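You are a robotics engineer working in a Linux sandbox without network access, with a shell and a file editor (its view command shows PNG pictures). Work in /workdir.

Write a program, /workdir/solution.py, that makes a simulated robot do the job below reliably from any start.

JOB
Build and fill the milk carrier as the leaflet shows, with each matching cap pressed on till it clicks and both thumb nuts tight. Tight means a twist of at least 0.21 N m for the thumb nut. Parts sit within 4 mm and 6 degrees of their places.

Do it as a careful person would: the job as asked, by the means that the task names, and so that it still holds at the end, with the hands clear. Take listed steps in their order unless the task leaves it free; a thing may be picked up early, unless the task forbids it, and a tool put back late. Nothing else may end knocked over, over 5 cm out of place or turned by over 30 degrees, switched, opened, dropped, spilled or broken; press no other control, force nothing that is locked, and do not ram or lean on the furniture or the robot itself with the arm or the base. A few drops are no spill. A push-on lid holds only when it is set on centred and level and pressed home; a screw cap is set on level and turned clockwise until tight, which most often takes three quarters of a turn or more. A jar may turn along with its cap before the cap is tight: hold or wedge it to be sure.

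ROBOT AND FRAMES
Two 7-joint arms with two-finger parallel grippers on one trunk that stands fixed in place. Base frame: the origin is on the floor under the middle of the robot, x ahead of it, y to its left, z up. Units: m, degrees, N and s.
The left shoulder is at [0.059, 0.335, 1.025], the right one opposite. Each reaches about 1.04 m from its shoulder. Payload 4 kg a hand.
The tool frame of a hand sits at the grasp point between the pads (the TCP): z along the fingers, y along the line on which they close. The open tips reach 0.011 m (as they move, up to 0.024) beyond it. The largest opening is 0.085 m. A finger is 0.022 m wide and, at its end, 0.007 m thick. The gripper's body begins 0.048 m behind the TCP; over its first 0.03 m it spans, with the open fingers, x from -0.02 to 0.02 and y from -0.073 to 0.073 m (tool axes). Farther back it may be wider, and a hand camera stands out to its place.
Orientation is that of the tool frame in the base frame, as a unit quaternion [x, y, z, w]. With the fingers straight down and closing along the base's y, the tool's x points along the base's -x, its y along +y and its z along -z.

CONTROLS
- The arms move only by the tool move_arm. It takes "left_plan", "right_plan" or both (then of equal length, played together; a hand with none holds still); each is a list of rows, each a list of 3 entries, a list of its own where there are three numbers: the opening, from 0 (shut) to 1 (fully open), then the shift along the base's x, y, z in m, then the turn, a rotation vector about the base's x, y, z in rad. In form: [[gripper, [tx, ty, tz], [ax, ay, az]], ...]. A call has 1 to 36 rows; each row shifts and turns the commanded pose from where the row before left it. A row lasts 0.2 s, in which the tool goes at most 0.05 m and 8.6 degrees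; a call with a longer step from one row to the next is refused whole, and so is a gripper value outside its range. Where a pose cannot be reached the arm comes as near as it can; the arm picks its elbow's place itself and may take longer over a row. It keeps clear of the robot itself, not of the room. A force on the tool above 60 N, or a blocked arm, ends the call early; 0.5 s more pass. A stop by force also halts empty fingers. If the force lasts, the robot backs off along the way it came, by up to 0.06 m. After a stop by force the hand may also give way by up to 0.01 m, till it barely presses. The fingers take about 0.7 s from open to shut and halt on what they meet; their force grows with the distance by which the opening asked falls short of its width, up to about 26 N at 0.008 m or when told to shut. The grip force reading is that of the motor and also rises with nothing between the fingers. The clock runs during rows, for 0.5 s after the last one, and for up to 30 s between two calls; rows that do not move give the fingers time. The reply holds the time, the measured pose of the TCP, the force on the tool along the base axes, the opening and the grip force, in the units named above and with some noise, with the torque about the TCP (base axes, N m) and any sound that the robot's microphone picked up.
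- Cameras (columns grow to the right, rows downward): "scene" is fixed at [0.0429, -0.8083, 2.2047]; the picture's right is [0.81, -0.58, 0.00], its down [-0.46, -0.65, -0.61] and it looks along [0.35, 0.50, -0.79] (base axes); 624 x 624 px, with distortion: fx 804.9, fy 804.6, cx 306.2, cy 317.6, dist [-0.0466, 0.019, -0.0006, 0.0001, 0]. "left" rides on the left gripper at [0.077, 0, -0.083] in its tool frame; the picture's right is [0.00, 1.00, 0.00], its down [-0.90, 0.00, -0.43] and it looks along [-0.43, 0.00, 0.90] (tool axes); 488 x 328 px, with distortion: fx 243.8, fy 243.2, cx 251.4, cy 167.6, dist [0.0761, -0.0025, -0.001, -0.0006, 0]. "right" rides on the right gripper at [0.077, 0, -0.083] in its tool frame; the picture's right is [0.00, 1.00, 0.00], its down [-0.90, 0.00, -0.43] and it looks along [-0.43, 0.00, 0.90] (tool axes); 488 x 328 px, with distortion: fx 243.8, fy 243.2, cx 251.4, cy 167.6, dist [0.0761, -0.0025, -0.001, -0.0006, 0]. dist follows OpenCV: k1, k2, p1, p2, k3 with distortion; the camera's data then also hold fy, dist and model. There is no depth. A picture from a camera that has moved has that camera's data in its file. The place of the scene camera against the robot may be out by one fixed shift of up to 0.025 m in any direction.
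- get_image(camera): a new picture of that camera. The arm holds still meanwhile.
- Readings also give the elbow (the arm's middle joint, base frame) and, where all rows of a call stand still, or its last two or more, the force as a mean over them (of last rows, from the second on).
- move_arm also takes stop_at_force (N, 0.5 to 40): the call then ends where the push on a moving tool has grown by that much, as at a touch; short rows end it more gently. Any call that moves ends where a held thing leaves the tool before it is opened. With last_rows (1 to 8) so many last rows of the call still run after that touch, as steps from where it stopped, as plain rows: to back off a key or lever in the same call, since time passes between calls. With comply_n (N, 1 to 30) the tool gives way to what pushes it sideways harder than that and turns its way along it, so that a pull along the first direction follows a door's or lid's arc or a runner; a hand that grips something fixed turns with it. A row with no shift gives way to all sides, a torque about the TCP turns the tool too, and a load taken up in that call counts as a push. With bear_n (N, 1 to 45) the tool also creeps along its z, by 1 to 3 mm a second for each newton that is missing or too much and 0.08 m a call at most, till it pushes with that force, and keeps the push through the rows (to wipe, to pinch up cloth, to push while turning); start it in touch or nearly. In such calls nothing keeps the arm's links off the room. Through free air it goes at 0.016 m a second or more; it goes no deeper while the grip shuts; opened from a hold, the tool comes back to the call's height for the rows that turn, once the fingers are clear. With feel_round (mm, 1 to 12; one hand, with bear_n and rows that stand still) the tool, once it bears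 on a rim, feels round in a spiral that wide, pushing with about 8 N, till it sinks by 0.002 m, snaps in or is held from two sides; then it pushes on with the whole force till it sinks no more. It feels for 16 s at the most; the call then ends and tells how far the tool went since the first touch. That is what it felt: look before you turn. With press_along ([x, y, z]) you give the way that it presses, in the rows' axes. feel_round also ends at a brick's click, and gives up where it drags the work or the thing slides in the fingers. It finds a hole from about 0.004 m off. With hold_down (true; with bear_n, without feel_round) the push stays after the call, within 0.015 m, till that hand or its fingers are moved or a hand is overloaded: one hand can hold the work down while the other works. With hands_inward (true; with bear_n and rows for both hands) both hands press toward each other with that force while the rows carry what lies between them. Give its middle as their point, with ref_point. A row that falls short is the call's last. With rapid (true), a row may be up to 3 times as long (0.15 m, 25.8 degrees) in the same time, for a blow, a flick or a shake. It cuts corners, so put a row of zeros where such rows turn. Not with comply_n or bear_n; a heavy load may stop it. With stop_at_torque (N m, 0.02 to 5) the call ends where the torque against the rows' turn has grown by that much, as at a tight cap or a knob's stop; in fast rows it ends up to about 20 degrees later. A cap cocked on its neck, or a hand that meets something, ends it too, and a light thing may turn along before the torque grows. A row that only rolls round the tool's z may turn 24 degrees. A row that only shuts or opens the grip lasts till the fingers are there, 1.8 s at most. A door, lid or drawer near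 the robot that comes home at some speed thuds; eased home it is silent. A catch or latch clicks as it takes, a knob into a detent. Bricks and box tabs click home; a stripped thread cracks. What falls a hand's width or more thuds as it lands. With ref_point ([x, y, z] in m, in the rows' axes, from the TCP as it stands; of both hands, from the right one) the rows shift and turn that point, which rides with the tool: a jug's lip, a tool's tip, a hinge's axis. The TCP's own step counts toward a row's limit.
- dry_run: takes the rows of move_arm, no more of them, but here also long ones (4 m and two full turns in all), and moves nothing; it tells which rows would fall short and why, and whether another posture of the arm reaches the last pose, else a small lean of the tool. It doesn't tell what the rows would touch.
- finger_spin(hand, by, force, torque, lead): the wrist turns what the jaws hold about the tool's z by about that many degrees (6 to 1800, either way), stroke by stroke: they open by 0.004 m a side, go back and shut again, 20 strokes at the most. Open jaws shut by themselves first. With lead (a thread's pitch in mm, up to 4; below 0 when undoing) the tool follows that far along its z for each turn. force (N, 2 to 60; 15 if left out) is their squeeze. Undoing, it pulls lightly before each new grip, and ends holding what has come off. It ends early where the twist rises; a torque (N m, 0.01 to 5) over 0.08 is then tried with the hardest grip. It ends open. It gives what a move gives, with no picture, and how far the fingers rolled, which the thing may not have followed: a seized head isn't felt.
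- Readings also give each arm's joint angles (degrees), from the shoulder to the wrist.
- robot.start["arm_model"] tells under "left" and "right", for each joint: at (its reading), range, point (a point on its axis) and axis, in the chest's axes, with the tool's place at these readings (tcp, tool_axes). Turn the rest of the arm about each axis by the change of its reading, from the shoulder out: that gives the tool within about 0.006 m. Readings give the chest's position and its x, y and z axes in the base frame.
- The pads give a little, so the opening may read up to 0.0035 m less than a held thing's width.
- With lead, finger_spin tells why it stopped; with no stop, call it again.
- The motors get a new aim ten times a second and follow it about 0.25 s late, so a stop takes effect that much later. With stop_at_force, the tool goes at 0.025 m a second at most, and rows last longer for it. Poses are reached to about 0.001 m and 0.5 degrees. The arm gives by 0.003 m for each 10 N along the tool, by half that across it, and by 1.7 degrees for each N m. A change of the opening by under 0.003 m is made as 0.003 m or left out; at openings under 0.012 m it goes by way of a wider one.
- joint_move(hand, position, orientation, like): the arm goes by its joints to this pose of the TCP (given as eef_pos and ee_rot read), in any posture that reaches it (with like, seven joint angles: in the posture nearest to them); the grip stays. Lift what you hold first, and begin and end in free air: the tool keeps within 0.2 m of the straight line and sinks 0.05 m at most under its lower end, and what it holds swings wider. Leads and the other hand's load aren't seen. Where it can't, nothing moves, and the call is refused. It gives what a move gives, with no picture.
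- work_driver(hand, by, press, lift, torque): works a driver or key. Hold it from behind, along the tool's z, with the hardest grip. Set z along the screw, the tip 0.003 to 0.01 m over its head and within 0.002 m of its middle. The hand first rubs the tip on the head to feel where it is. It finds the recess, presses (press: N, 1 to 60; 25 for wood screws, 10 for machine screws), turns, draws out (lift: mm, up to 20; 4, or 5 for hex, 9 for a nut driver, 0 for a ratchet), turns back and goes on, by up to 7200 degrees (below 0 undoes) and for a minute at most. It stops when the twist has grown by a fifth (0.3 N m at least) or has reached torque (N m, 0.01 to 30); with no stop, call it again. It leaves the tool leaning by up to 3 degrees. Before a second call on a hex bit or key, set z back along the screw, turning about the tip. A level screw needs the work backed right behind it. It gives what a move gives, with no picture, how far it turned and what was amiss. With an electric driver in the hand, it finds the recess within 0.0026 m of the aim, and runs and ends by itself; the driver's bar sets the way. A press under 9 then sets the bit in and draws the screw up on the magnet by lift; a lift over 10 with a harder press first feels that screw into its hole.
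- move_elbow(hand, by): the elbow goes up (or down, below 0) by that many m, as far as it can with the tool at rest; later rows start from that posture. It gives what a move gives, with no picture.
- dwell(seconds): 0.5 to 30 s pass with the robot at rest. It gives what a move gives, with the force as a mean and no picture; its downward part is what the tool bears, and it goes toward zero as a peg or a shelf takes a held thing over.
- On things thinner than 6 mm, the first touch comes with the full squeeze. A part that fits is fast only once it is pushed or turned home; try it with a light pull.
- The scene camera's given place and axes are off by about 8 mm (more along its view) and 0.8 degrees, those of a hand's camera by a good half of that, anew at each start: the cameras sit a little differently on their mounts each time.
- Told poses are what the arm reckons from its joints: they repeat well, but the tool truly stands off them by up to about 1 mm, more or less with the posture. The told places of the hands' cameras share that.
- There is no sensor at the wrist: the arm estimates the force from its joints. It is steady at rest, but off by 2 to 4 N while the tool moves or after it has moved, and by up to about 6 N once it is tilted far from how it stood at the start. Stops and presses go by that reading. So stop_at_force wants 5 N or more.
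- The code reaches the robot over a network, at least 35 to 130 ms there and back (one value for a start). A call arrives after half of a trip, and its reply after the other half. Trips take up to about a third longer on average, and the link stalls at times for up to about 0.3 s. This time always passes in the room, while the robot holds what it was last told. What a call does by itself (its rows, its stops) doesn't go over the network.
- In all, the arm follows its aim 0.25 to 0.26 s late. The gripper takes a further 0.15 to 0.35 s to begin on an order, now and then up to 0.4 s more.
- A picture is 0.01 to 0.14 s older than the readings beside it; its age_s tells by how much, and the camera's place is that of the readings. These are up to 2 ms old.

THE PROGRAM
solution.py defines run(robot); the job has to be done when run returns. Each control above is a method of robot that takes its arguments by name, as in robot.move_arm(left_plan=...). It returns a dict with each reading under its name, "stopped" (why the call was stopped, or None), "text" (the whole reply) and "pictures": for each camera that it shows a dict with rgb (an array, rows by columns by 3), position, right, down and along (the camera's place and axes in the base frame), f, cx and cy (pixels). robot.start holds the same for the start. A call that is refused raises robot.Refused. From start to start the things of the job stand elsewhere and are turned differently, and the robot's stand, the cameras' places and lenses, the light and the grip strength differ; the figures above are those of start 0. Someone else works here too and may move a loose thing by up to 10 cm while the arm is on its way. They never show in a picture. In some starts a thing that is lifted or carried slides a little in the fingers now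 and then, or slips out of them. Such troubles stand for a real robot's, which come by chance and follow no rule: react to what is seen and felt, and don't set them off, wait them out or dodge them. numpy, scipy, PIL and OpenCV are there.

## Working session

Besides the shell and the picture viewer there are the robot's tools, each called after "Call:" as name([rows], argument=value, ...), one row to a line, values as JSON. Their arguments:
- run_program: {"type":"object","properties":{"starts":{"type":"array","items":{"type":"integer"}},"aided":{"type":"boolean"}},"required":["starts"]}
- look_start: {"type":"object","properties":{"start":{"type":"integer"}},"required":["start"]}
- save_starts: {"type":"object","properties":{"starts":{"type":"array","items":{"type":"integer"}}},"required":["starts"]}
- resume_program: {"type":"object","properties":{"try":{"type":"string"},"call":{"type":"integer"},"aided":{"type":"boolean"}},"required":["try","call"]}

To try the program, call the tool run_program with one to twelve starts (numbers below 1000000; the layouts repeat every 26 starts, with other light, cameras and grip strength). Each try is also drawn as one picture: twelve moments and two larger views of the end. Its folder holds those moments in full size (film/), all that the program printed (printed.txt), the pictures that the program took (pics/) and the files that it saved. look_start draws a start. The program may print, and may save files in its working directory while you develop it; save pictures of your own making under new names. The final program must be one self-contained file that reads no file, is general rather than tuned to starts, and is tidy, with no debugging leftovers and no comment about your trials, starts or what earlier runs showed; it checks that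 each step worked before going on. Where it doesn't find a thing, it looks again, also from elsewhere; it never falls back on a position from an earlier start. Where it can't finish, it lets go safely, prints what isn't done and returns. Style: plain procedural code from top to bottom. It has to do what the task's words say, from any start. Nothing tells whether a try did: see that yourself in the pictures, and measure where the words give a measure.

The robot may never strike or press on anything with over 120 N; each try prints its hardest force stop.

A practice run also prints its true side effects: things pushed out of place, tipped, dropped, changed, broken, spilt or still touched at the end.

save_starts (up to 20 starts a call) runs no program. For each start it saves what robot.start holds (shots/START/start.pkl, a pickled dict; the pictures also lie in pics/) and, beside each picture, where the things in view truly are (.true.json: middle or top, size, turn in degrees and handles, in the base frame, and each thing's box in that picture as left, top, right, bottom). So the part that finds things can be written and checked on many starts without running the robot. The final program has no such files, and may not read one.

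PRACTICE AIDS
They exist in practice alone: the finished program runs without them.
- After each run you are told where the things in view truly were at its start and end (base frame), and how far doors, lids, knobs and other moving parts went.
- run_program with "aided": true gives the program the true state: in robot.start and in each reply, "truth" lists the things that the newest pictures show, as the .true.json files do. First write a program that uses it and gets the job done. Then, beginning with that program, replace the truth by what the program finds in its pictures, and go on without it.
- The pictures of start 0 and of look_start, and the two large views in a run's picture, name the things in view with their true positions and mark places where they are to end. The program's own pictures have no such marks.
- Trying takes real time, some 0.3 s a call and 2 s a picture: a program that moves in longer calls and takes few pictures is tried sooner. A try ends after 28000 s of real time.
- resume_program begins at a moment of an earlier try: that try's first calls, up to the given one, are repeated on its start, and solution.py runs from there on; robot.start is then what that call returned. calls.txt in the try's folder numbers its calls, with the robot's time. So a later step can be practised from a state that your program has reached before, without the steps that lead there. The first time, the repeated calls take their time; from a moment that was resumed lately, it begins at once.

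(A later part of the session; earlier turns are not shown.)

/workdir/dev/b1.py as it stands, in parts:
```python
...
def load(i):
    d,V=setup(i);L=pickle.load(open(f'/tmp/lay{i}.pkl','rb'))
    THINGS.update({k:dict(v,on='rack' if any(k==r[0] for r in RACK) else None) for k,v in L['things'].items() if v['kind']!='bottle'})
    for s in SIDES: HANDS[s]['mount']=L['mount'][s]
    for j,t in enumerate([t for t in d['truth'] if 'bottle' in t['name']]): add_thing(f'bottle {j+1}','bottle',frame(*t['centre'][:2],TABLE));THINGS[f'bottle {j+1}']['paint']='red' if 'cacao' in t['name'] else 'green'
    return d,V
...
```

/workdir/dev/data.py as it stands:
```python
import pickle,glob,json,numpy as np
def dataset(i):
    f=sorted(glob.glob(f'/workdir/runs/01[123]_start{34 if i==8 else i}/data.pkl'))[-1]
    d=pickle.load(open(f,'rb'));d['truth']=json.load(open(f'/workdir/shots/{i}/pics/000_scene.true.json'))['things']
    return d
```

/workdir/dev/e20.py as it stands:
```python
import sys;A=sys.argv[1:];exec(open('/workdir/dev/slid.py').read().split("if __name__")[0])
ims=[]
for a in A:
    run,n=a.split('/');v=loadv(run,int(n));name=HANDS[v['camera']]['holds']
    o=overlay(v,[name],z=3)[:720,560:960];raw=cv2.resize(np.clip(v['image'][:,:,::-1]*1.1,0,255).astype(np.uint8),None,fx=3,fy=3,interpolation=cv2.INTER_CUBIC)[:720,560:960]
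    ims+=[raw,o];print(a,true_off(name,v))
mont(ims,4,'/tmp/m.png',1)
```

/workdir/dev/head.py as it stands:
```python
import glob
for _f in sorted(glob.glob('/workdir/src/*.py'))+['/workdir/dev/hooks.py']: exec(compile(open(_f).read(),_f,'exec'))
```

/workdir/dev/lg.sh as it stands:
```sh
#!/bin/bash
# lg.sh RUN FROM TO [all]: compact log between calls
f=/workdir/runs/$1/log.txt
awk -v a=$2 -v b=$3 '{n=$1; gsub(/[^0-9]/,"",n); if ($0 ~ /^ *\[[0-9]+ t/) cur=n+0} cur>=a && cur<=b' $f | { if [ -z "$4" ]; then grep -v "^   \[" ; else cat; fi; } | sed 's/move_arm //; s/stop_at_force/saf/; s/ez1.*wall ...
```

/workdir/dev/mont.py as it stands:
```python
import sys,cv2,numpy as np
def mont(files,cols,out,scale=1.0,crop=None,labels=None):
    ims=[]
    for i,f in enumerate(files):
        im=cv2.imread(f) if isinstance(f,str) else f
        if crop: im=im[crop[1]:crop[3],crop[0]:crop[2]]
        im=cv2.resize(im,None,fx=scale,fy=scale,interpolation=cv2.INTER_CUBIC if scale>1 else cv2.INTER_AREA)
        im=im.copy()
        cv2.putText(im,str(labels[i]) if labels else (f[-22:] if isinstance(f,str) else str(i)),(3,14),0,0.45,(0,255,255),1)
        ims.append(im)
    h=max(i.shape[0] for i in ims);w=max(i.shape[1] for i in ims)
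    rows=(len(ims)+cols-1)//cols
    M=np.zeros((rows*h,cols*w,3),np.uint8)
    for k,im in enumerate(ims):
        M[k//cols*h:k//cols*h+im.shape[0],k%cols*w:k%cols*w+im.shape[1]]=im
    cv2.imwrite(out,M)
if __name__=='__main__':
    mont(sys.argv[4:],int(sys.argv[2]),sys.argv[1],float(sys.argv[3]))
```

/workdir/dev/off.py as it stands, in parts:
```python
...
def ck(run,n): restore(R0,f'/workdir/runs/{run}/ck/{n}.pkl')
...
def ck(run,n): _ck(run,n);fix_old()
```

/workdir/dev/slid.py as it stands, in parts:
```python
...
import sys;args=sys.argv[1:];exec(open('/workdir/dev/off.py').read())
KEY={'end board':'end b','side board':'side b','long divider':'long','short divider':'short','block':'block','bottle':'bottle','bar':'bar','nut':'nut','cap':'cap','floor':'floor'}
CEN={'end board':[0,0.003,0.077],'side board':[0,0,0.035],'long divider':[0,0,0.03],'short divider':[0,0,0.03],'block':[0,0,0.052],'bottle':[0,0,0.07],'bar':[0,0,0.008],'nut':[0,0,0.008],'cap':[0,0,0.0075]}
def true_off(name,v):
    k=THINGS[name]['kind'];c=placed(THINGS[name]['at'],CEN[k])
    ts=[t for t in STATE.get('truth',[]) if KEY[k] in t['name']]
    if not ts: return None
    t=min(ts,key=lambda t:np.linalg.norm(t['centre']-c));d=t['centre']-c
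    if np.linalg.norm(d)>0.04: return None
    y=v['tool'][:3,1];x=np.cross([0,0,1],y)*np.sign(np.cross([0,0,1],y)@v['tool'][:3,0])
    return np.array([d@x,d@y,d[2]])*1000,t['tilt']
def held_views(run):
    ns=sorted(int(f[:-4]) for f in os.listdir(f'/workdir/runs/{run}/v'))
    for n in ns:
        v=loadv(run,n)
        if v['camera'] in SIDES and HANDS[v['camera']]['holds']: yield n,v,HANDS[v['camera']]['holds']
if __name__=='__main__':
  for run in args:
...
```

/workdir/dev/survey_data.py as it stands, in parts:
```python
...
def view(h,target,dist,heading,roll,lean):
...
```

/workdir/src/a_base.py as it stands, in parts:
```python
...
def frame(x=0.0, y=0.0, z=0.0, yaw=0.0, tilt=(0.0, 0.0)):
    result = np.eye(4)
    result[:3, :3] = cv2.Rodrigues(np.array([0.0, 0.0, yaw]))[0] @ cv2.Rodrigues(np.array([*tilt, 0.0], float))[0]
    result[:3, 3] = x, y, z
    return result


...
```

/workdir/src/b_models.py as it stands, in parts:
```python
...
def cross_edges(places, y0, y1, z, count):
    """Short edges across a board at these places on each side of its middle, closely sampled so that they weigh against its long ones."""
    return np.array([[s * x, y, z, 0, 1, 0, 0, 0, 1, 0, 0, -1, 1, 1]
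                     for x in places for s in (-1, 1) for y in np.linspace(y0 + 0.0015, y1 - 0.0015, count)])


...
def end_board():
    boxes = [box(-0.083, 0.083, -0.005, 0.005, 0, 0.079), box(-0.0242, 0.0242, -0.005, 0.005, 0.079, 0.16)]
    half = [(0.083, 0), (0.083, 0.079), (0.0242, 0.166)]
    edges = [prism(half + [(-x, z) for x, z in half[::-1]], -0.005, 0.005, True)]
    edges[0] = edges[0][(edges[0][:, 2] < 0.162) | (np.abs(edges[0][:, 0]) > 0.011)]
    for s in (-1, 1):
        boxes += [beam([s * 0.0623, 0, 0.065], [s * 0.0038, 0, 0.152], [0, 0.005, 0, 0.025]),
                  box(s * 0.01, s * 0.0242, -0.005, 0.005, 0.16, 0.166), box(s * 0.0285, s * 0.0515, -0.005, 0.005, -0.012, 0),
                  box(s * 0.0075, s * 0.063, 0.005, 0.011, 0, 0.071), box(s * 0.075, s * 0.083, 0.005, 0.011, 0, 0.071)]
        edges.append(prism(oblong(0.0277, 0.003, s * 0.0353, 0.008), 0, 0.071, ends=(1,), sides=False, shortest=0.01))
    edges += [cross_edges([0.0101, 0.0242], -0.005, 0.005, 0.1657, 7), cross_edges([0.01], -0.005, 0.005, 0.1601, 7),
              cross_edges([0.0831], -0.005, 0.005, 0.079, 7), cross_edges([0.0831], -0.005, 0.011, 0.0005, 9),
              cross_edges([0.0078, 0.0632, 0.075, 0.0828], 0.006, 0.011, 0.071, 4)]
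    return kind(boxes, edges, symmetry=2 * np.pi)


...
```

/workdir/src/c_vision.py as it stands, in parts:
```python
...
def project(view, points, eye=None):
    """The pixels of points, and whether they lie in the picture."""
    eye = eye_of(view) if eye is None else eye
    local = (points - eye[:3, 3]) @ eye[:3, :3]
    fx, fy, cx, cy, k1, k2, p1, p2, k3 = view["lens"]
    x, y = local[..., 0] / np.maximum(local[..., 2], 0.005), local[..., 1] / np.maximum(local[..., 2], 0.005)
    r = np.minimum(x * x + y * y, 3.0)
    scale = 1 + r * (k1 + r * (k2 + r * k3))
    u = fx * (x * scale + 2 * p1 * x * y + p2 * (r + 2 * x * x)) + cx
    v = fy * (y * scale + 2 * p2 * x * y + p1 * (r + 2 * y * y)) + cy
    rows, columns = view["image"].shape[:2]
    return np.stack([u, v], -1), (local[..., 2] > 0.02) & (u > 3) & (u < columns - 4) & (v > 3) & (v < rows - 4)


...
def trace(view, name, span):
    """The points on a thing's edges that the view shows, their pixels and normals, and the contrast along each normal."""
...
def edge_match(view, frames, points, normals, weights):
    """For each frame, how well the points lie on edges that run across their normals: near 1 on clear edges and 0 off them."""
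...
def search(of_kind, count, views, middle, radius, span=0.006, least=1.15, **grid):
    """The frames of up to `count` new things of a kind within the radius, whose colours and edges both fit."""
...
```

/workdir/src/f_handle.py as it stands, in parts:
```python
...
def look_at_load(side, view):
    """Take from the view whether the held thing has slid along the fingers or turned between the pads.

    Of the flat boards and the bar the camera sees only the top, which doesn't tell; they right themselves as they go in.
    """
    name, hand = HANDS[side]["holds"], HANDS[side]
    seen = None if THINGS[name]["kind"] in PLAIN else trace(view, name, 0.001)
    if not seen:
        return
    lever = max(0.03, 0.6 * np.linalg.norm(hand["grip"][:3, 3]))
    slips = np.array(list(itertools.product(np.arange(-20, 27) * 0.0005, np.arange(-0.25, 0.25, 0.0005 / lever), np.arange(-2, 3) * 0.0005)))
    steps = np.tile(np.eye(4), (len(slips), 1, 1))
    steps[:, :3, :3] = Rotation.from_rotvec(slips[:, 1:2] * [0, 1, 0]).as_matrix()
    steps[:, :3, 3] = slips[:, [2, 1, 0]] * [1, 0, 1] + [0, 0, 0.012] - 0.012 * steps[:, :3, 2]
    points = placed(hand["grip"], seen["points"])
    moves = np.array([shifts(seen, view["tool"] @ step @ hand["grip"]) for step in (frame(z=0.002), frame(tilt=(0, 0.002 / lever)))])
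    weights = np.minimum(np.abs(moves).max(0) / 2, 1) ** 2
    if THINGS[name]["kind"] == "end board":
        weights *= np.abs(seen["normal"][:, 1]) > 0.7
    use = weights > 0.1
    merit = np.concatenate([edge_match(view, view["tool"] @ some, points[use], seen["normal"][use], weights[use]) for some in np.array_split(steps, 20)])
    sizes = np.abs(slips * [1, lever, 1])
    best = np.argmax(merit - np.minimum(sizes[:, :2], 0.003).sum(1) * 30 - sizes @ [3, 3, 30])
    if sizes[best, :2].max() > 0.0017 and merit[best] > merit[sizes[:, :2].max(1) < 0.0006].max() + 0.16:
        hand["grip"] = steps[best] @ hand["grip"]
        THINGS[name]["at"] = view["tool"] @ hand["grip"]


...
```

View /tmp/m.png

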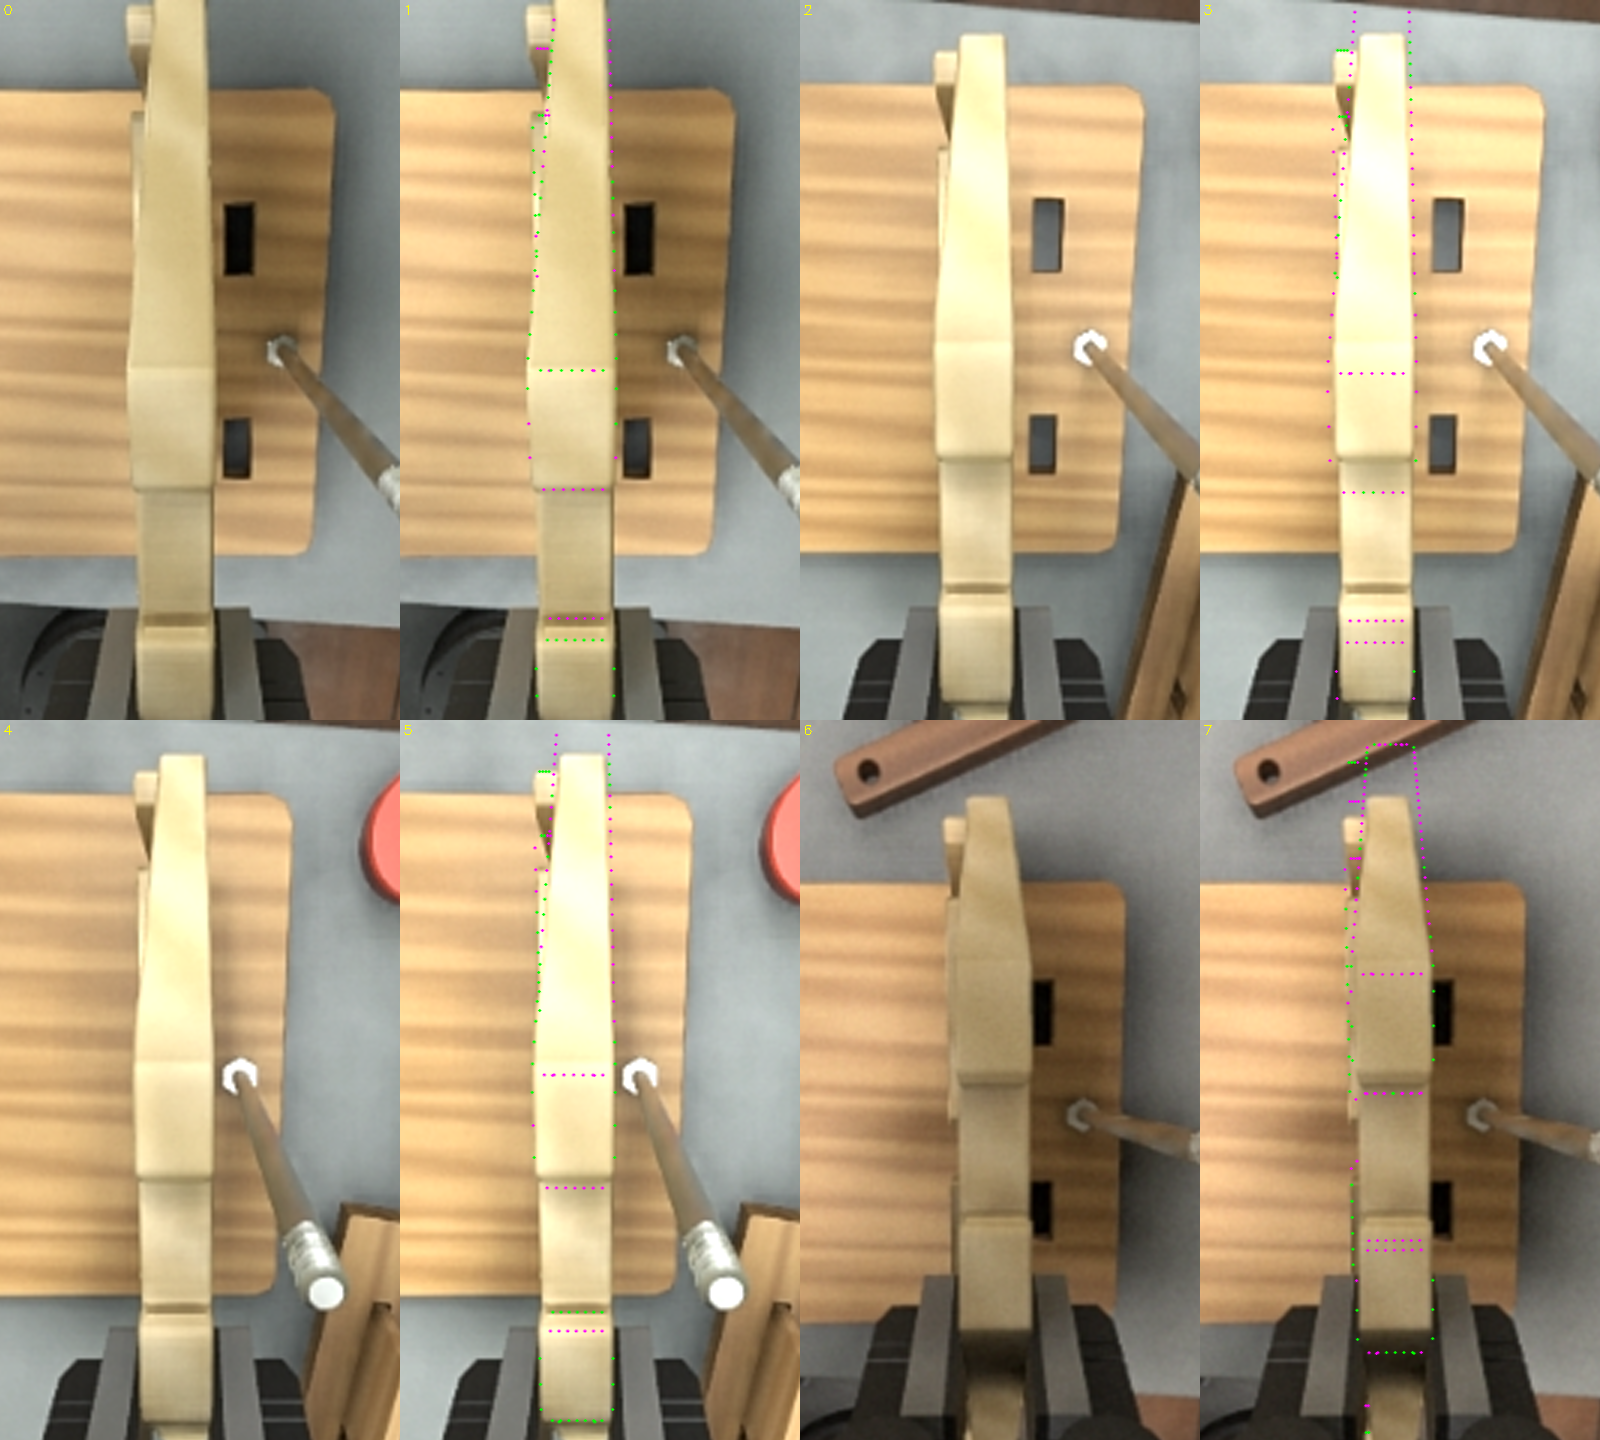

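```bash
cd /workdir && export OMP_NUM_THREADS=1; cat > dev/e21.py <<'E'
import sys;A=sys.argv[1:];exec(open('/workdir/dev/slid.py').read().split("if __name__")[0])
E=KINDS['end board']['edges'];C=E[(E[:,12]==1)&(E[:,13]==1)];acc={}
xs=np.arange(-12,13)*0.00025
for run in A:
  for n,v,name in held_views(run):
    if THINGS[name]['kind']!='end board': continue
    o=true_off(name,v)
    if o is None or o[1] or np.abs(o[0]).max()>1.5: continue
    at=THINGS[name]['at'];sg=np.sign(at[:3,0]@v['tool'][:3,0]);s=trace(v,name,0.001);near=sg*HANDS[v['camera']]['grip'][0,3]*sg>0
    for x,z in {(round(p[0],4),round(p[2],4)) for p in C}:
        m=(np.abs(s['points'][:,0]-x)<5e-5)&(np.abs(s['points'][:,2]-z)<5e-5)&(np.abs(s['normal'][:,1])>.7)
        if m.sum()<3: continue
        F=np.array([frame(z=o[0][2]/1000)@at@frame(sg*(d+o[0][0]/1000)) for d in xs])
        acc.setdefault((z,x*sg,bool(near)),[]).append(edge_match(v,F,s['points'][m],s['normal'][m],np.ones(m.sum())))
for k in sorted(acc):
    a=np.array(acc[k]);m=a.mean(0);print(k,len(a),'best %.2f mm'%(xs[m.argmax()]*1000),'val %.2f'%m.max(),'at0 %.2f'%m[12],'sd %.1f'%np.std(xs[a.argmax(1)]*1000))
E
python dev/e21.py 021_start{26,27,28,32,38,41,42,44,45,48} | sed 's/np.float64//g'
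```

```text
((0.0005), (0.0831), False) 10 best 0.25 mm val 0.72 at0 0.71 sd 0.8
((0.071), (-0.0828), False) 1 best 0.00 mm val 0.78 at0 0.78 sd 0.0
((0.071), (-0.0078), True) 4 best -0.25 mm val 0.79 at0 0.72 sd 0.2
((0.071), (0.0078), False) 10 best 1.00 mm val 0.26 at0 0.12 sd 1.6
((0.071), (0.0078), True) 4 best 1.00 mm val 0.43 at0 0.14 sd 1.2
((0.071), (0.0632), False) 11 best -0.25 mm val 0.24 at0 0.21 sd 1.0
((0.071), (0.0632), True) 24 best -0.50 mm val 0.31 at0 0.28 sd 1.1
((0.071), (0.075), False) 11 best 1.00 mm val 0.61 at0 0.30 sd 0.7
((0.071), (0.075), True) 20 best 0.50 mm val 0.65 at0 0.37 sd 0.4
((0.071), (0.0828), False) 11 best -1.50 mm val 0.26 at0 0.14 sd 1.0
((0.071), (0.0828), True) 4 best -1.50 mm val 0.78 at0 0.21 sd 0.3
((0.079), (-0.0831), False) 1 best -0.50 mm val 1.19 at0 0.57 sd 0.0
((0.079), (-0.0831), True) 8 best 1.00 mm val 1.04 at0 0.33 sd 0.4
((0.079), (0.0831), False) 11 best 0.50 mm val 0.71 at0 0.48 sd 0.9
((0.079), (0.0831), True) 4 best 0.00 mm val 1.12 at0 1.12 sd 0.3
((0.1601), (-0.01), False) 11 best 1.00 mm val 0.70 at0 0.32 sd 1.4
((0.1601), (-0.01), True) 24 best -0.50 mm val 0.71 at0 0.50 sd 0.5
((0.1601), (0.01), False) 1 best -1.50 mm val 0.85 at0 0.72 sd 0.0
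((0.1601), (0.01), True) 2 best 0.00 mm val 0.87 at0 0.87 sd 0.1
((0.1657), (-0.0242), False) 3 best -1.00 mm val 1.12 at0 0.51 sd 0.5
((0.1657), (-0.0242), True) 24 best 0.50 mm val 0.60 at0 0.38 sd 1.1
((0.1657), (-0.0101), False) 5 best 0.25 mm val 0.56 at0 0.54 sd 1.5
((0.1657), (-0.0101), True) 24 best 2.50 mm val 0.66 at0 0.14 sd 0.4
((0.1657), (0.0101), False) 11 best 0.25 mm val 0.33 at0 0.32 sd 1.1
((0.1657), (0.0101), True) 24 best 1.00 mm val 0.66 at0 0.28 sd 0.4
((0.1657), (0.0242), False) 11 best 0.25 mm val 0.55 at0 0.51 sd 0.6
((0.1657), (0.0242), True) 24 best 0.75 mm val 0.35 at0 0.18 sd 0.5
```

```bash
cd /workdir && export OMP_NUM_THREADS=1; python - <<'E'
p='src/b_models.py';s=open(p).read()
s=s.replace('''    edges += [cross_edges([0.0101, 0.0242], -0.005, 0.005, 0.1657, 7), cross_edges([0.01], -0.005, 0.005, 0.1601, 7),
              cross_edges([0.0831], -0.005, 0.005, 0.079, 7), cross_edges([0.0831], -0.005, 0.011, 0.0005, 9),
              cross_edges([0.0078, 0.0632, 0.075, 0.0828], 0.006, 0.011, 0.071, 4)]''','''    edges += [cross_edges([x], -0.005, 0.005, z, 7) for x, z in ((0.01, 0.1603), (0.0101, 0.1633), (0.0242, 0.165), (0.083, 0.0783))]
    edges += [cross_edges([0.0831], -0.005, 0.011, 0.0005, 9), cross_edges([0.008, 0.063, 0.0757, 0.0815], 0.006, 0.011, 0.071, 4)]''')
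open(p,'w').write(s)
p='src/c_vision.py';s=open(p).read()
s=s.replace('''    rows, columns = view["image"].shape[:2]
    return np.stack([u, v], -1), (local[..., 2] > 0.02) & (u > 3) & (u < columns - 4) & (v > 3) & (v < rows - 4)''','''    (rows, columns), rim = view["image"].shape[:2], view.get("rim", 3)
    return np.stack([u, v], -1), (local[..., 2] > 0.02) & (u > rim) & (u < columns - 1 - rim) & (v > rim) & (v < rows - 1 - rim)''')
open(p,'w').write(s)
p='src/f_handle.py';s=open(p).read()
s=s.replace('else trace(view, name, 0.001)','else trace(dict(view, rim=-30), name, 0.001)')
s=s.replace("np.arange(-20, 27) * 0.0005","np.arange(-20, 35) * 0.0005")
open(p,'w').write(s)
E
python dev/e21.py 021_start{26,27,28,32,38,41,42,44,45,48} | sed 's/np.float64//g' | awk '$4>8'| cut -c1-80; python dev/e15.py end 021_start{26,27,28,32,38,41,42,44,45,48} | awk 'NR%2==1 || /27\/|42\/2|26\/3/' | cut -c7-
```

```text
((0.0005), (0.0831), False) 10 best 0.25 mm val 0.72 at0 0.71 sd 0.8
((0.071), (0.008), False) 10 best 1.00 mm val 0.26 at0 0.10 sd 1.5
((0.071), (0.063), False) 11 best 0.00 mm val 0.24 at0 0.24 sd 1.0
((0.071), (0.063), True) 24 best -0.25 mm val 0.32 at0 0.31 sd 1.1
((0.071), (0.0757), False) 11 best 0.25 mm val 0.61 at0 0.60 sd 0.7
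((0.071), (0.0757), True) 18 best 0.00 mm val 0.70 at0 0.70 sd 0.4
((0.071), (0.0815), False) 11 best 0.00 mm val 0.27 at0 0.27 sd 1.0
((0.0783), (0.083), False) 11 best 0.50 mm val 0.72 at0 0.50 sd 0.8
((0.1603), (-0.01), False) 11 best 1.25 mm val 0.69 at0 0.23 sd 1.6
((0.1603), (-0.01), True) 24 best -0.25 mm val 0.70 at0 0.55 sd 0.5
((0.1603), (0.01), True) 20 best -0.50 mm val 0.58 at0 0.40 sd 0.5
((0.1633), (-0.0101), False) 11 best 0.25 mm val 0.55 at0 0.53 sd 0.6
((0.1633), (-0.0101), True) 24 best 1.25 mm val 0.78 at0 0.09 sd 0.4
((0.1633), (0.0101), False) 11 best -2.00 mm val 0.35 at0 0.11 sd 1.6
((0.1633), (0.0101), True) 24 best 0.25 mm val 0.72 at0 0.62 sd 0.4
((0.165), (-0.0242), True) 24 best 0.00 mm val 0.62 at0 0.62 sd 0.9
((0.165), (0.0242), False) 11 best -0.75 mm val 0.57 at0 0.38 sd 0.7
((0.165), (0.0242), True) 24 best 0.50 mm val 0.34 at0 0.20 sd 0.4
26/32 ok (-0.1,0,-0.0) (11,-1.5,4.2) (0.5,-0.2,0.2)
26/33 ok (0.2,0.3,0.1) (0.6,-0.1,0.2) (0.2,0,0.1)
26/36 ok (-2.6,0,-1.2) (-3.1,0.8,-1.4) (-8.8,6.2,-3.2)
26/37 ok (0,4.7,0.0) (-17.8,0.7,-6.7) (2.9,2.1,1.1)
27/36 ok (19.8,1.2,7.0) (19.2,-3.1,7.3) (7.6,-0.7,2.9)
27/37 ok (21,2.5,7.9) (0.8,0.3,0.7) (0.8,0.1,0.7)
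27/40 (-8,10,-2.6) (-9.3,7.4,-3.7) (-9.3,7.6,-3.5) (-9.9,4.5,-4.0)
27/41 (-0.1,9.5,-0.0) (0,5.2,-0.0) (21.3,11.9,8.1) (-8.6,9.3,-3.0)
28/32 ok (0,0.3,0.2) (-0.3,-0.5,-0.1) (-0.3,0.4,0.1)
28/36 ok (0,7.1,0.0) (6.6,-8.2,2.7) (5.1,-2.6,2.3)
32/40 ok (0.5,4.2,0.6) (11.8,-1.9,4.4) (-1.3,-0.8,-0.5)
32/44 ok (9.5,2.2,3.8) (9.3,-1.6,3.5) (10.1,2.2,4.0)
38/14 ok (19.7,3.4,7.2) (19.9,2.9,7.2) (3.1,-3.8,1.2)
38/18 ok (-0.3,-0.7,-0.1) (0.2,0,0.1) (0,-0.9,0.0)
41/17 ok (-0.8,-1,-0.3) (-1.3,-0.9,-0.5) (-0.1,-2,-0.3)
41/21 ok (0.5,-0.5,0.2) (0.7,-0.6,0.3) (10.6,3.8,4.2)
42/28 (-12.6,1.3,-4.8) (-12.6,1.1,-4.8) (-12.8,1.6,-5.2) (-12.8,1,-4.8)
42/29 (-13.2,1.1,-5.3) (-12.5,1.2,-4.8) (-12.9,1.1,-5.2) (-12.5,1.8,-4.6)
42/32 ok (0.1,1.6,0.0) (-20.1,-1.1,-7.7) (7.2,2.2,2.8)
44/31 ok (0.1,1.2,0.2) (-0.4,1,0.1) (0.2,1.3,0.3)
44/35 ok (0,4,0.0) (1.8,1.7,1.1) (8.1,0.2,3.2)
45/18 ok (0,0.9,0.4) (-0.7,-0.4,-0.3) (0.5,1.1,0.6)
45/22 (-0.1,-3.8,-0.4) (-0.2,-3.6,-0.3) (-0.2,-3.8,-0.5) (0,-4,-0.4)
48/30 ok (0.5,0.4,0.6) (12.4,-1.7,4.7) (-7.9,-1.5,-3.0)
48/34 ok (0,-4.8,0.0) (0.2,0.2,0.3) (-0.9,4.8,-0.2)
5878229141236
```

```bash
cd /workdir && export OMP_NUM_THREADS=1; dev/lg.sh 021_start27 443 456 a | cut -c1-150 | grep -v steered; python dev/e20.py 021_start27/102 021_start27/94 021_start27/90 020_start8/95; python - <<'E'
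import cv2,pickle,numpy as np
ims=[]
for a in ('021_start27/v/102','021_start27/v/94','021_start27/v/90','020_start8/v/95','020_start8/v/99','020_start0/v/18'):
    v=pickle.load(open(f'/workdir/runs/{a}.pkl','rb'))[0];ims.append(cv2.resize(v['image'][110:310,150:350,::-1],None,fx=2,fy=2,interpolation=cv2.INTER_CUBIC))
cv2.imwrite('/tmp/m.png',np.vstack([np.hstack(ims[:3]),np.hstack(ims[3:])]))
E
```

```text
   [444 t850] left 4 {} pos[560.7,313.8,805.4] F[-0.5,1.5,0.3] op54.3 j7 1.2   
[445 t850 p101] align cap 3 [101] 0.003 share 0.89 d [0.6,1.2,0] rot[0,0,0]
   [446 t853] left 10 {'saf': 8} pos[565.2,315.1,766.5] F[0.4,-1.1,0.9] op54.3 j7 1.7   
   [447 t854] left 2 {} pos[565.2,315.1,766.7] F[0.4,-1.1,0.9] op39.5 j7 1.7   
   [448 t855] left 3 {'saf': 20} pos[565.3,314.8,778.4] F[1.2,-0.2,-2.3] op39.5 j7 1.6   
[448 t855 p101] took True
   [449 t862] left 31 {} pos[565.2,46.8,936.3] F[-0.2,-0.7,-0.6] op39.5 j7 79.2   
[450 t862 p102] SLID cap 3 [-0.2,0,8.1] rot[0,1.9,0]
[450 t862 p102] align bottle 4 [102] 0.003 share 0.69 d [0.5,0.6,0] rot[0,0,0]
   [451 t864] left 2 {'saf': 8} pos[564.6,47.9,929.1] F[1.1,0.2,-1.1] op39.5 j7 80.3   
   [452 t867] left 9 {'saf': 8} pos[565.6,47.5,904.5] F[-0.4,-1.2,0.8] op39.5 j7 80.1  stopped in row 9 
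[452 t867 p102] part [-0.3,0.7,1.9] rot[0,0.1,0.1]
   [453 t869] left 7 {'saf': 35} pos[566.5,46.3,902.8] F[-6.6,3.3,30.9] op39.5 j7 80   {'heard': 'snap'}
[453 t869 p102] part [0.4,2.2,0.2] rot[0.6,0.2,0]
   [454 t871] left 2 {} pos[567.1,46.6,902.7] F[-0.7,-1.7,-0.4] op54.3 j7 80.2   
   [455 t872] left 5 {} pos[567.1,51.7,922.1] F[1.5,-0.1,-1.2] op54.3 j7 80.4   
[456 t872 p103] align floor [103] 0.003 share 0.73 d [0,-0.9,0] rot[0,0,0.3]
[456 t872 p103] align cap 3 [103] 0.003 share 0.67 d [0,1.7,0] rot[0,0,0]
021_start27/102 None
021_start27/94 None
021_start27/90 None
020_start8/95 (array([ 0.5252, -0.2737, -3.4962]), 0)
```

View /tmp/m.png

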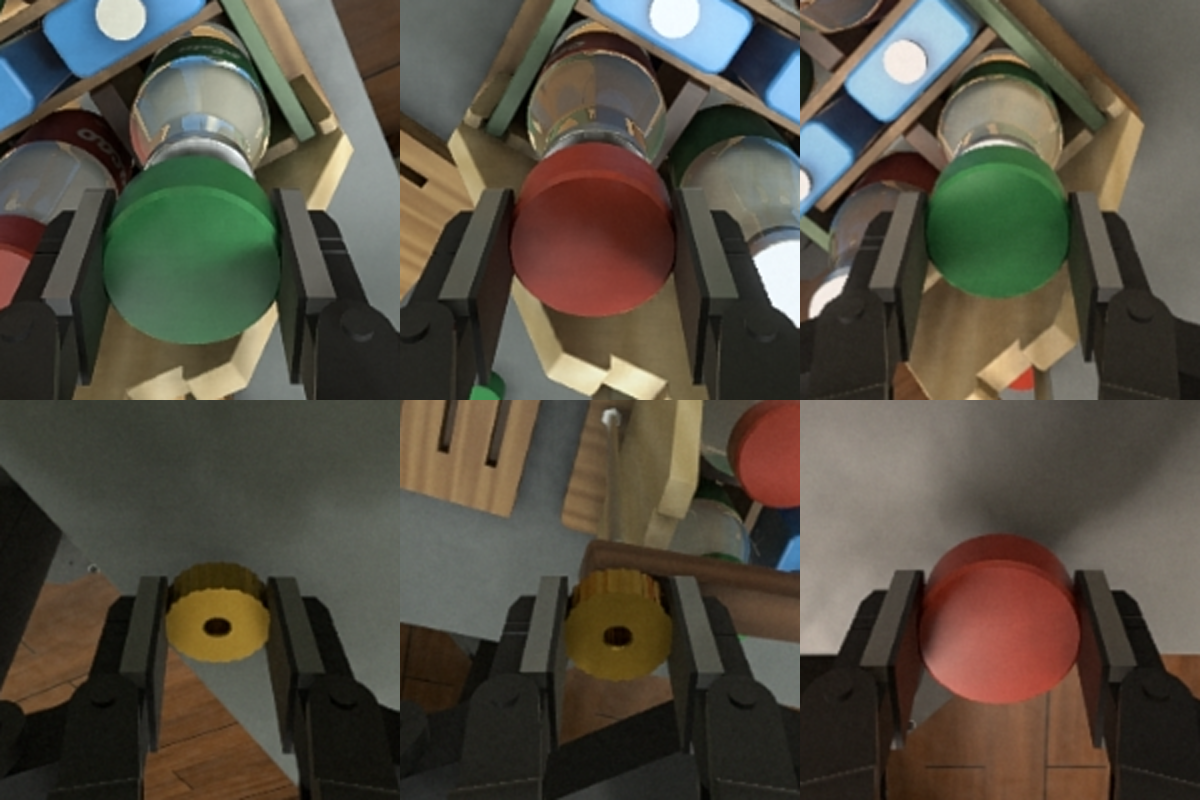

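```bash
cd /workdir && export OMP_NUM_THREADS=1; cat > dev/e22.py <<'E'
import sys;A=sys.argv[1:];exec(open('/workdir/dev/off.py').read())
from data import dataset
for run in A:
    i=int(run.split('start')[1])%26;L=pickle.load(open(f'/tmp/lay{i}.pkl','rb'))['things'];T=dataset(i)['truth']
    n=min(int(f[:-4]) for f in os.listdir(f'/workdir/runs/{run}/ck'));ck(run,n);out=[]
    for name,t in THINGS.items():
        if t['kind'] in LOOSE or name=='floor':
            P=[q['centre'][:2] for q in T if 'bottle' in q['name']] if t['kind']=='bottle' else [q['at'][:2,3] for q in L.values() if q['kind']==t['kind']]
            d=min(np.linalg.norm(np.array(P)-t['at'][:2,3],axis=1))
            if d>0.004: out.append((name,round(d*1000)))
    print(run,out)
E
python dev/e22.py 021_start{26,27,28,32,38,41,42,44,45,48}; grep -h "heard" runs/021_start*/log.txt | grep -o "saf.: [0-9]*\|stop_at_force.: [0-9]*\|'heard': '[a-z, ]*'" | paste - - | sort | uniq -c; grep -h "finger_spin" runs/021_start{44,45}/log.txt | sed 's/.*by.: //; s/pos.*j7//; s/ez.*wall .....//' | cut -c1-230
```

```text
021_start26 []
021_start27 []
021_start28 []
021_start32 []
021_start38 []
021_start41 []
021_start42 []
021_start44 []
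021_start45 []
021_start48 [('cap 3', 4)]
     24 stop_at_force': 35	'heard': 'snap'
1440, 'force': 15, 'torque': 0.08, 'lead': 1.0}  -162.5  {'fingers rolled': 900.0, 'strokes': 6}
1440, 'force': 15, 'torque': 0.08, 'lead': 1.0}  162.6  {'fingers rolled': 900.0, 'strokes': 6}
1080, 'force': 15, 'torque': 0.3, 'lead': 1.0}  162.6  {'fingers rolled': 900.0, 'strokes': 6}
1080, 'force': 15, 'torque': 0.3, 'lead': 1.0}  27.5 the twist at the wrist rose to the torque asked for {'fingers rolled': 424.0, 'strokes': 5}
1080, 'force': 15, 'torque': 0.3, 'lead': 1.0}  -170.1  {'fingers rolled': 910.0, 'strokes': 6}
1080, 'force': 15, 'torque': 0.3, 'lead': 1.0}  -16.9 the twist at the wrist rose to the torque asked for {'fingers rolled': 363.0, 'strokes': 5}
1080, 'force': 15, 'torque': 0.3, 'lead': 1.0}  56.3 the twist at the wrist rose to the torque asked for {'fingers rolled': 1.0, 'strokes': 2}
1440, 'force': 15, 'torque': 0.08, 'lead': 1.0}  -175.4  {'fingers rolled': 930.0, 'strokes': 6}
1440, 'force': 15, 'torque': 0.08, 'lead': 1.0}  -175.6  {'fingers rolled': 930.0, 'strokes': 6}
1080, 'force': 15, 'torque': 0.3, 'lead': 1.0}  -175.1  {'fingers rolled': 930.0, 'strokes': 6}
1080, 'force': 15, 'torque': 0.3, 'lead': 1.0}  -38.3 the twist at the wrist rose to the torque asked for {'fingers rolled': 373.0, 'strokes': 5}
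1080, 'force': 15, 'torque': 0.3, 'lead': 1.0}  -175.8  {'fingers rolled': 930.0, 'strokes': 6}
1080, 'force': 15, 'torque': 0.3, 'lead': 1.0}  -109.9 the twist at the wrist rose to the torque asked for {'fingers rolled': 254.0, 'strokes': 6}
1080, 'force': 15, 'torque': 0.3, 'lead': 1.0}  67.2 the twist at the wrist rose to the torque asked for {'fingers rolled': 1.0, 'strokes': 2}
```

```bash
cd /workdir && python - <<'E'
import re,glob,collections,numpy as np
D=collections.defaultdict(list)
for f in glob.glob('runs/021_*/log.txt'):
    phase='?';kind='-'
    for l in open(f):
        if 'TAKE' in l: phase='take';kind=l.split('TAKE ')[1][:5]
        if 'took True' in l: phase='held'
        if re.search(r'move_arm \w+ 2 \{\}',l) and phase=='held' and 'part' in prev or 'finger_spin' in l: phase='after'
        m=re.search(r'align ([a-z ]+?)( \d)? \[.*\] 0.003 share ([\d.]+).* d \[(.*?)\]',l)
        if m: D[phase,kind if m[1] in('floor',) else '',m[1]].append((float(m[3]),np.linalg.norm(eval(m[4]))))
        prev=l
for k in sorted(D):
    a=np.array(D[k]);print(k,len(a),'share',np.percentile(a[:,0],[0,10,50]).round(2),'shift',np.percentile(a[:,1],[50,90,100]).round(1))
E
```

```text
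('after', '', 'bar') 5 share [0.68 0.71 0.82] shift [0.9 1.2 1.2]
('after', '', 'block') 16 share [0.87 0.89 0.95] shift [0.8 1.1 1.3]
('after', '', 'bottle') 32 share [0.64 0.72 0.84] shift [1.  1.5 1.8]
('after', '', 'cap') 24 share [0.66 0.69 0.78] shift [0.8 2.1 3. ]
('after', '', 'end board') 20 share [0.64 0.69 0.75] shift [0.2 0.4 0.5]
('after', '', 'long divider') 8 share [0.75 0.76 0.82] shift [1.  1.2 1.2]
('after', '', 'nut') 8 share [0.76 0.78 0.84] shift [0.8 1.  1.1]
('after', '', 'short divider') 16 share [0.88 0.89 1.  ] shift [0.5 1.  1. ]
('after', '', 'side board') 16 share [0.76 0.88 0.93] shift [0.6 1.1 1.3]
('after', 'bar 1', 'floor') 5 share [0.7  0.71 0.74] shift [0.2 0.5 0.7]
('after', 'block', 'floor') 16 share [0.61 0.63 0.7 ] shift [0.3 0.7 0.9]
('after', 'bottl', 'floor') 32 share [0.59 0.65 0.74] shift [0.2 0.4 0.7]
('after', 'cap 1', 'floor') 5 share [0.68 0.71 0.76] shift [0.2 0.6 0.6]
('after', 'cap 2', 'floor') 7 share [0.62 0.64 0.78] shift [0.6 0.7 0.9]
('after', 'cap 3', 'floor') 6 share [0.72 0.72 0.8 ] shift [0.5 0.9 0.9]
('after', 'cap 4', 'floor') 6 share [0.6  0.64 0.8 ] shift [0.8 1.4 1.8]
('after', 'end b', 'floor') 20 share [0.69 0.75 0.82] shift [0.3 0.4 0.5]
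('after', 'long ', 'floor') 8 share [0.65 0.65 0.74] shift [0.4 0.5 0.6]
('after', 'nut 1', 'floor') 6 share [0.75 0.77 0.82] shift [1.1 1.8 2.4]
('after', 'nut 2', 'floor') 11 share [0.74 0.75 0.83] shift [1.  1.5 2. ]
('after', 'short', 'floor') 16 share [0.59 0.64 0.7 ] shift [0.3 0.6 1. ]
('after', 'side ', 'floor') 16 share [0.71 0.72 0.78] shift [0.3 0.6 0.7]
('held', '', 'bar') 12 share [0.34 0.5  0.71] shift [0.9 1.8 2.7]
('held', '', 'block') 3 share [0.94 0.95 0.97] shift [0.5 0.8 0.8]
('held', '', 'bottle') 28 share [0.42 0.56 0.82] shift [1.  1.9 3.6]
('held', '', 'cap') 4 share [0.75 0.78 0.85] shift [0.7 1.1 1.2]
('held', '', 'nut') 27 share [0.73 0.77 0.82] shift [0.6 1.  1.1]
('held', 'bar 1', 'floor') 5 share [0.74 0.75 0.81] shift [0.5 1.7 2.3]
('held', 'block', 'floor') 19 share [0.54 0.66 0.71] shift [0.7 1.  1.2]
('held', 'bottl', 'floor') 35 share [0.69 0.72 0.8 ] shift [0.4 0.9 1.8]
('held', 'end b', 'floor') 40 share [0.73 0.75 0.93] shift [0.4 1.2 1.6]
('held', 'long ', 'floor') 19 share [0.52 0.61 0.68] shift [0.5 1.  2.2]
('held', 'nut 1', 'floor') 6 share [0.79 0.8  0.92] shift [0.7 0.9 1.1]
('held', 'nut 2', 'floor') 14 share [0.73 0.77 0.97] shift [0.5 1.5 2.2]
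('held', 'short', 'floor') 32 share [0.58 0.65 0.69] shift [0.4 0.8 1.1]
('held', 'side ', 'floor') 32 share [0.54 0.68 0.77] shift [0.4 0.9 1.5]
('take', '', 'bar') 5 share [0.8  0.82 0.85] shift [1.2 2.4 2.9]
('take', '', 'block') 19 share [0.84 0.9  0.95] shift [0.6 1.4 2.1]
('take', '', 'bottle') 34 share [0.59 0.81 0.89] shift [1.  2.3 2.8]
('take', '', 'cap') 30 share [0.67 0.83 0.92] shift [1.  1.8 2.6]
('take', '', 'nut') 35 share [0.73 0.76 0.83] shift [0.4 1.5 1.6]
('take', '', 'rack') 62 share [0.67 0.77 0.83] shift [0.4 1.3 2.9]
```

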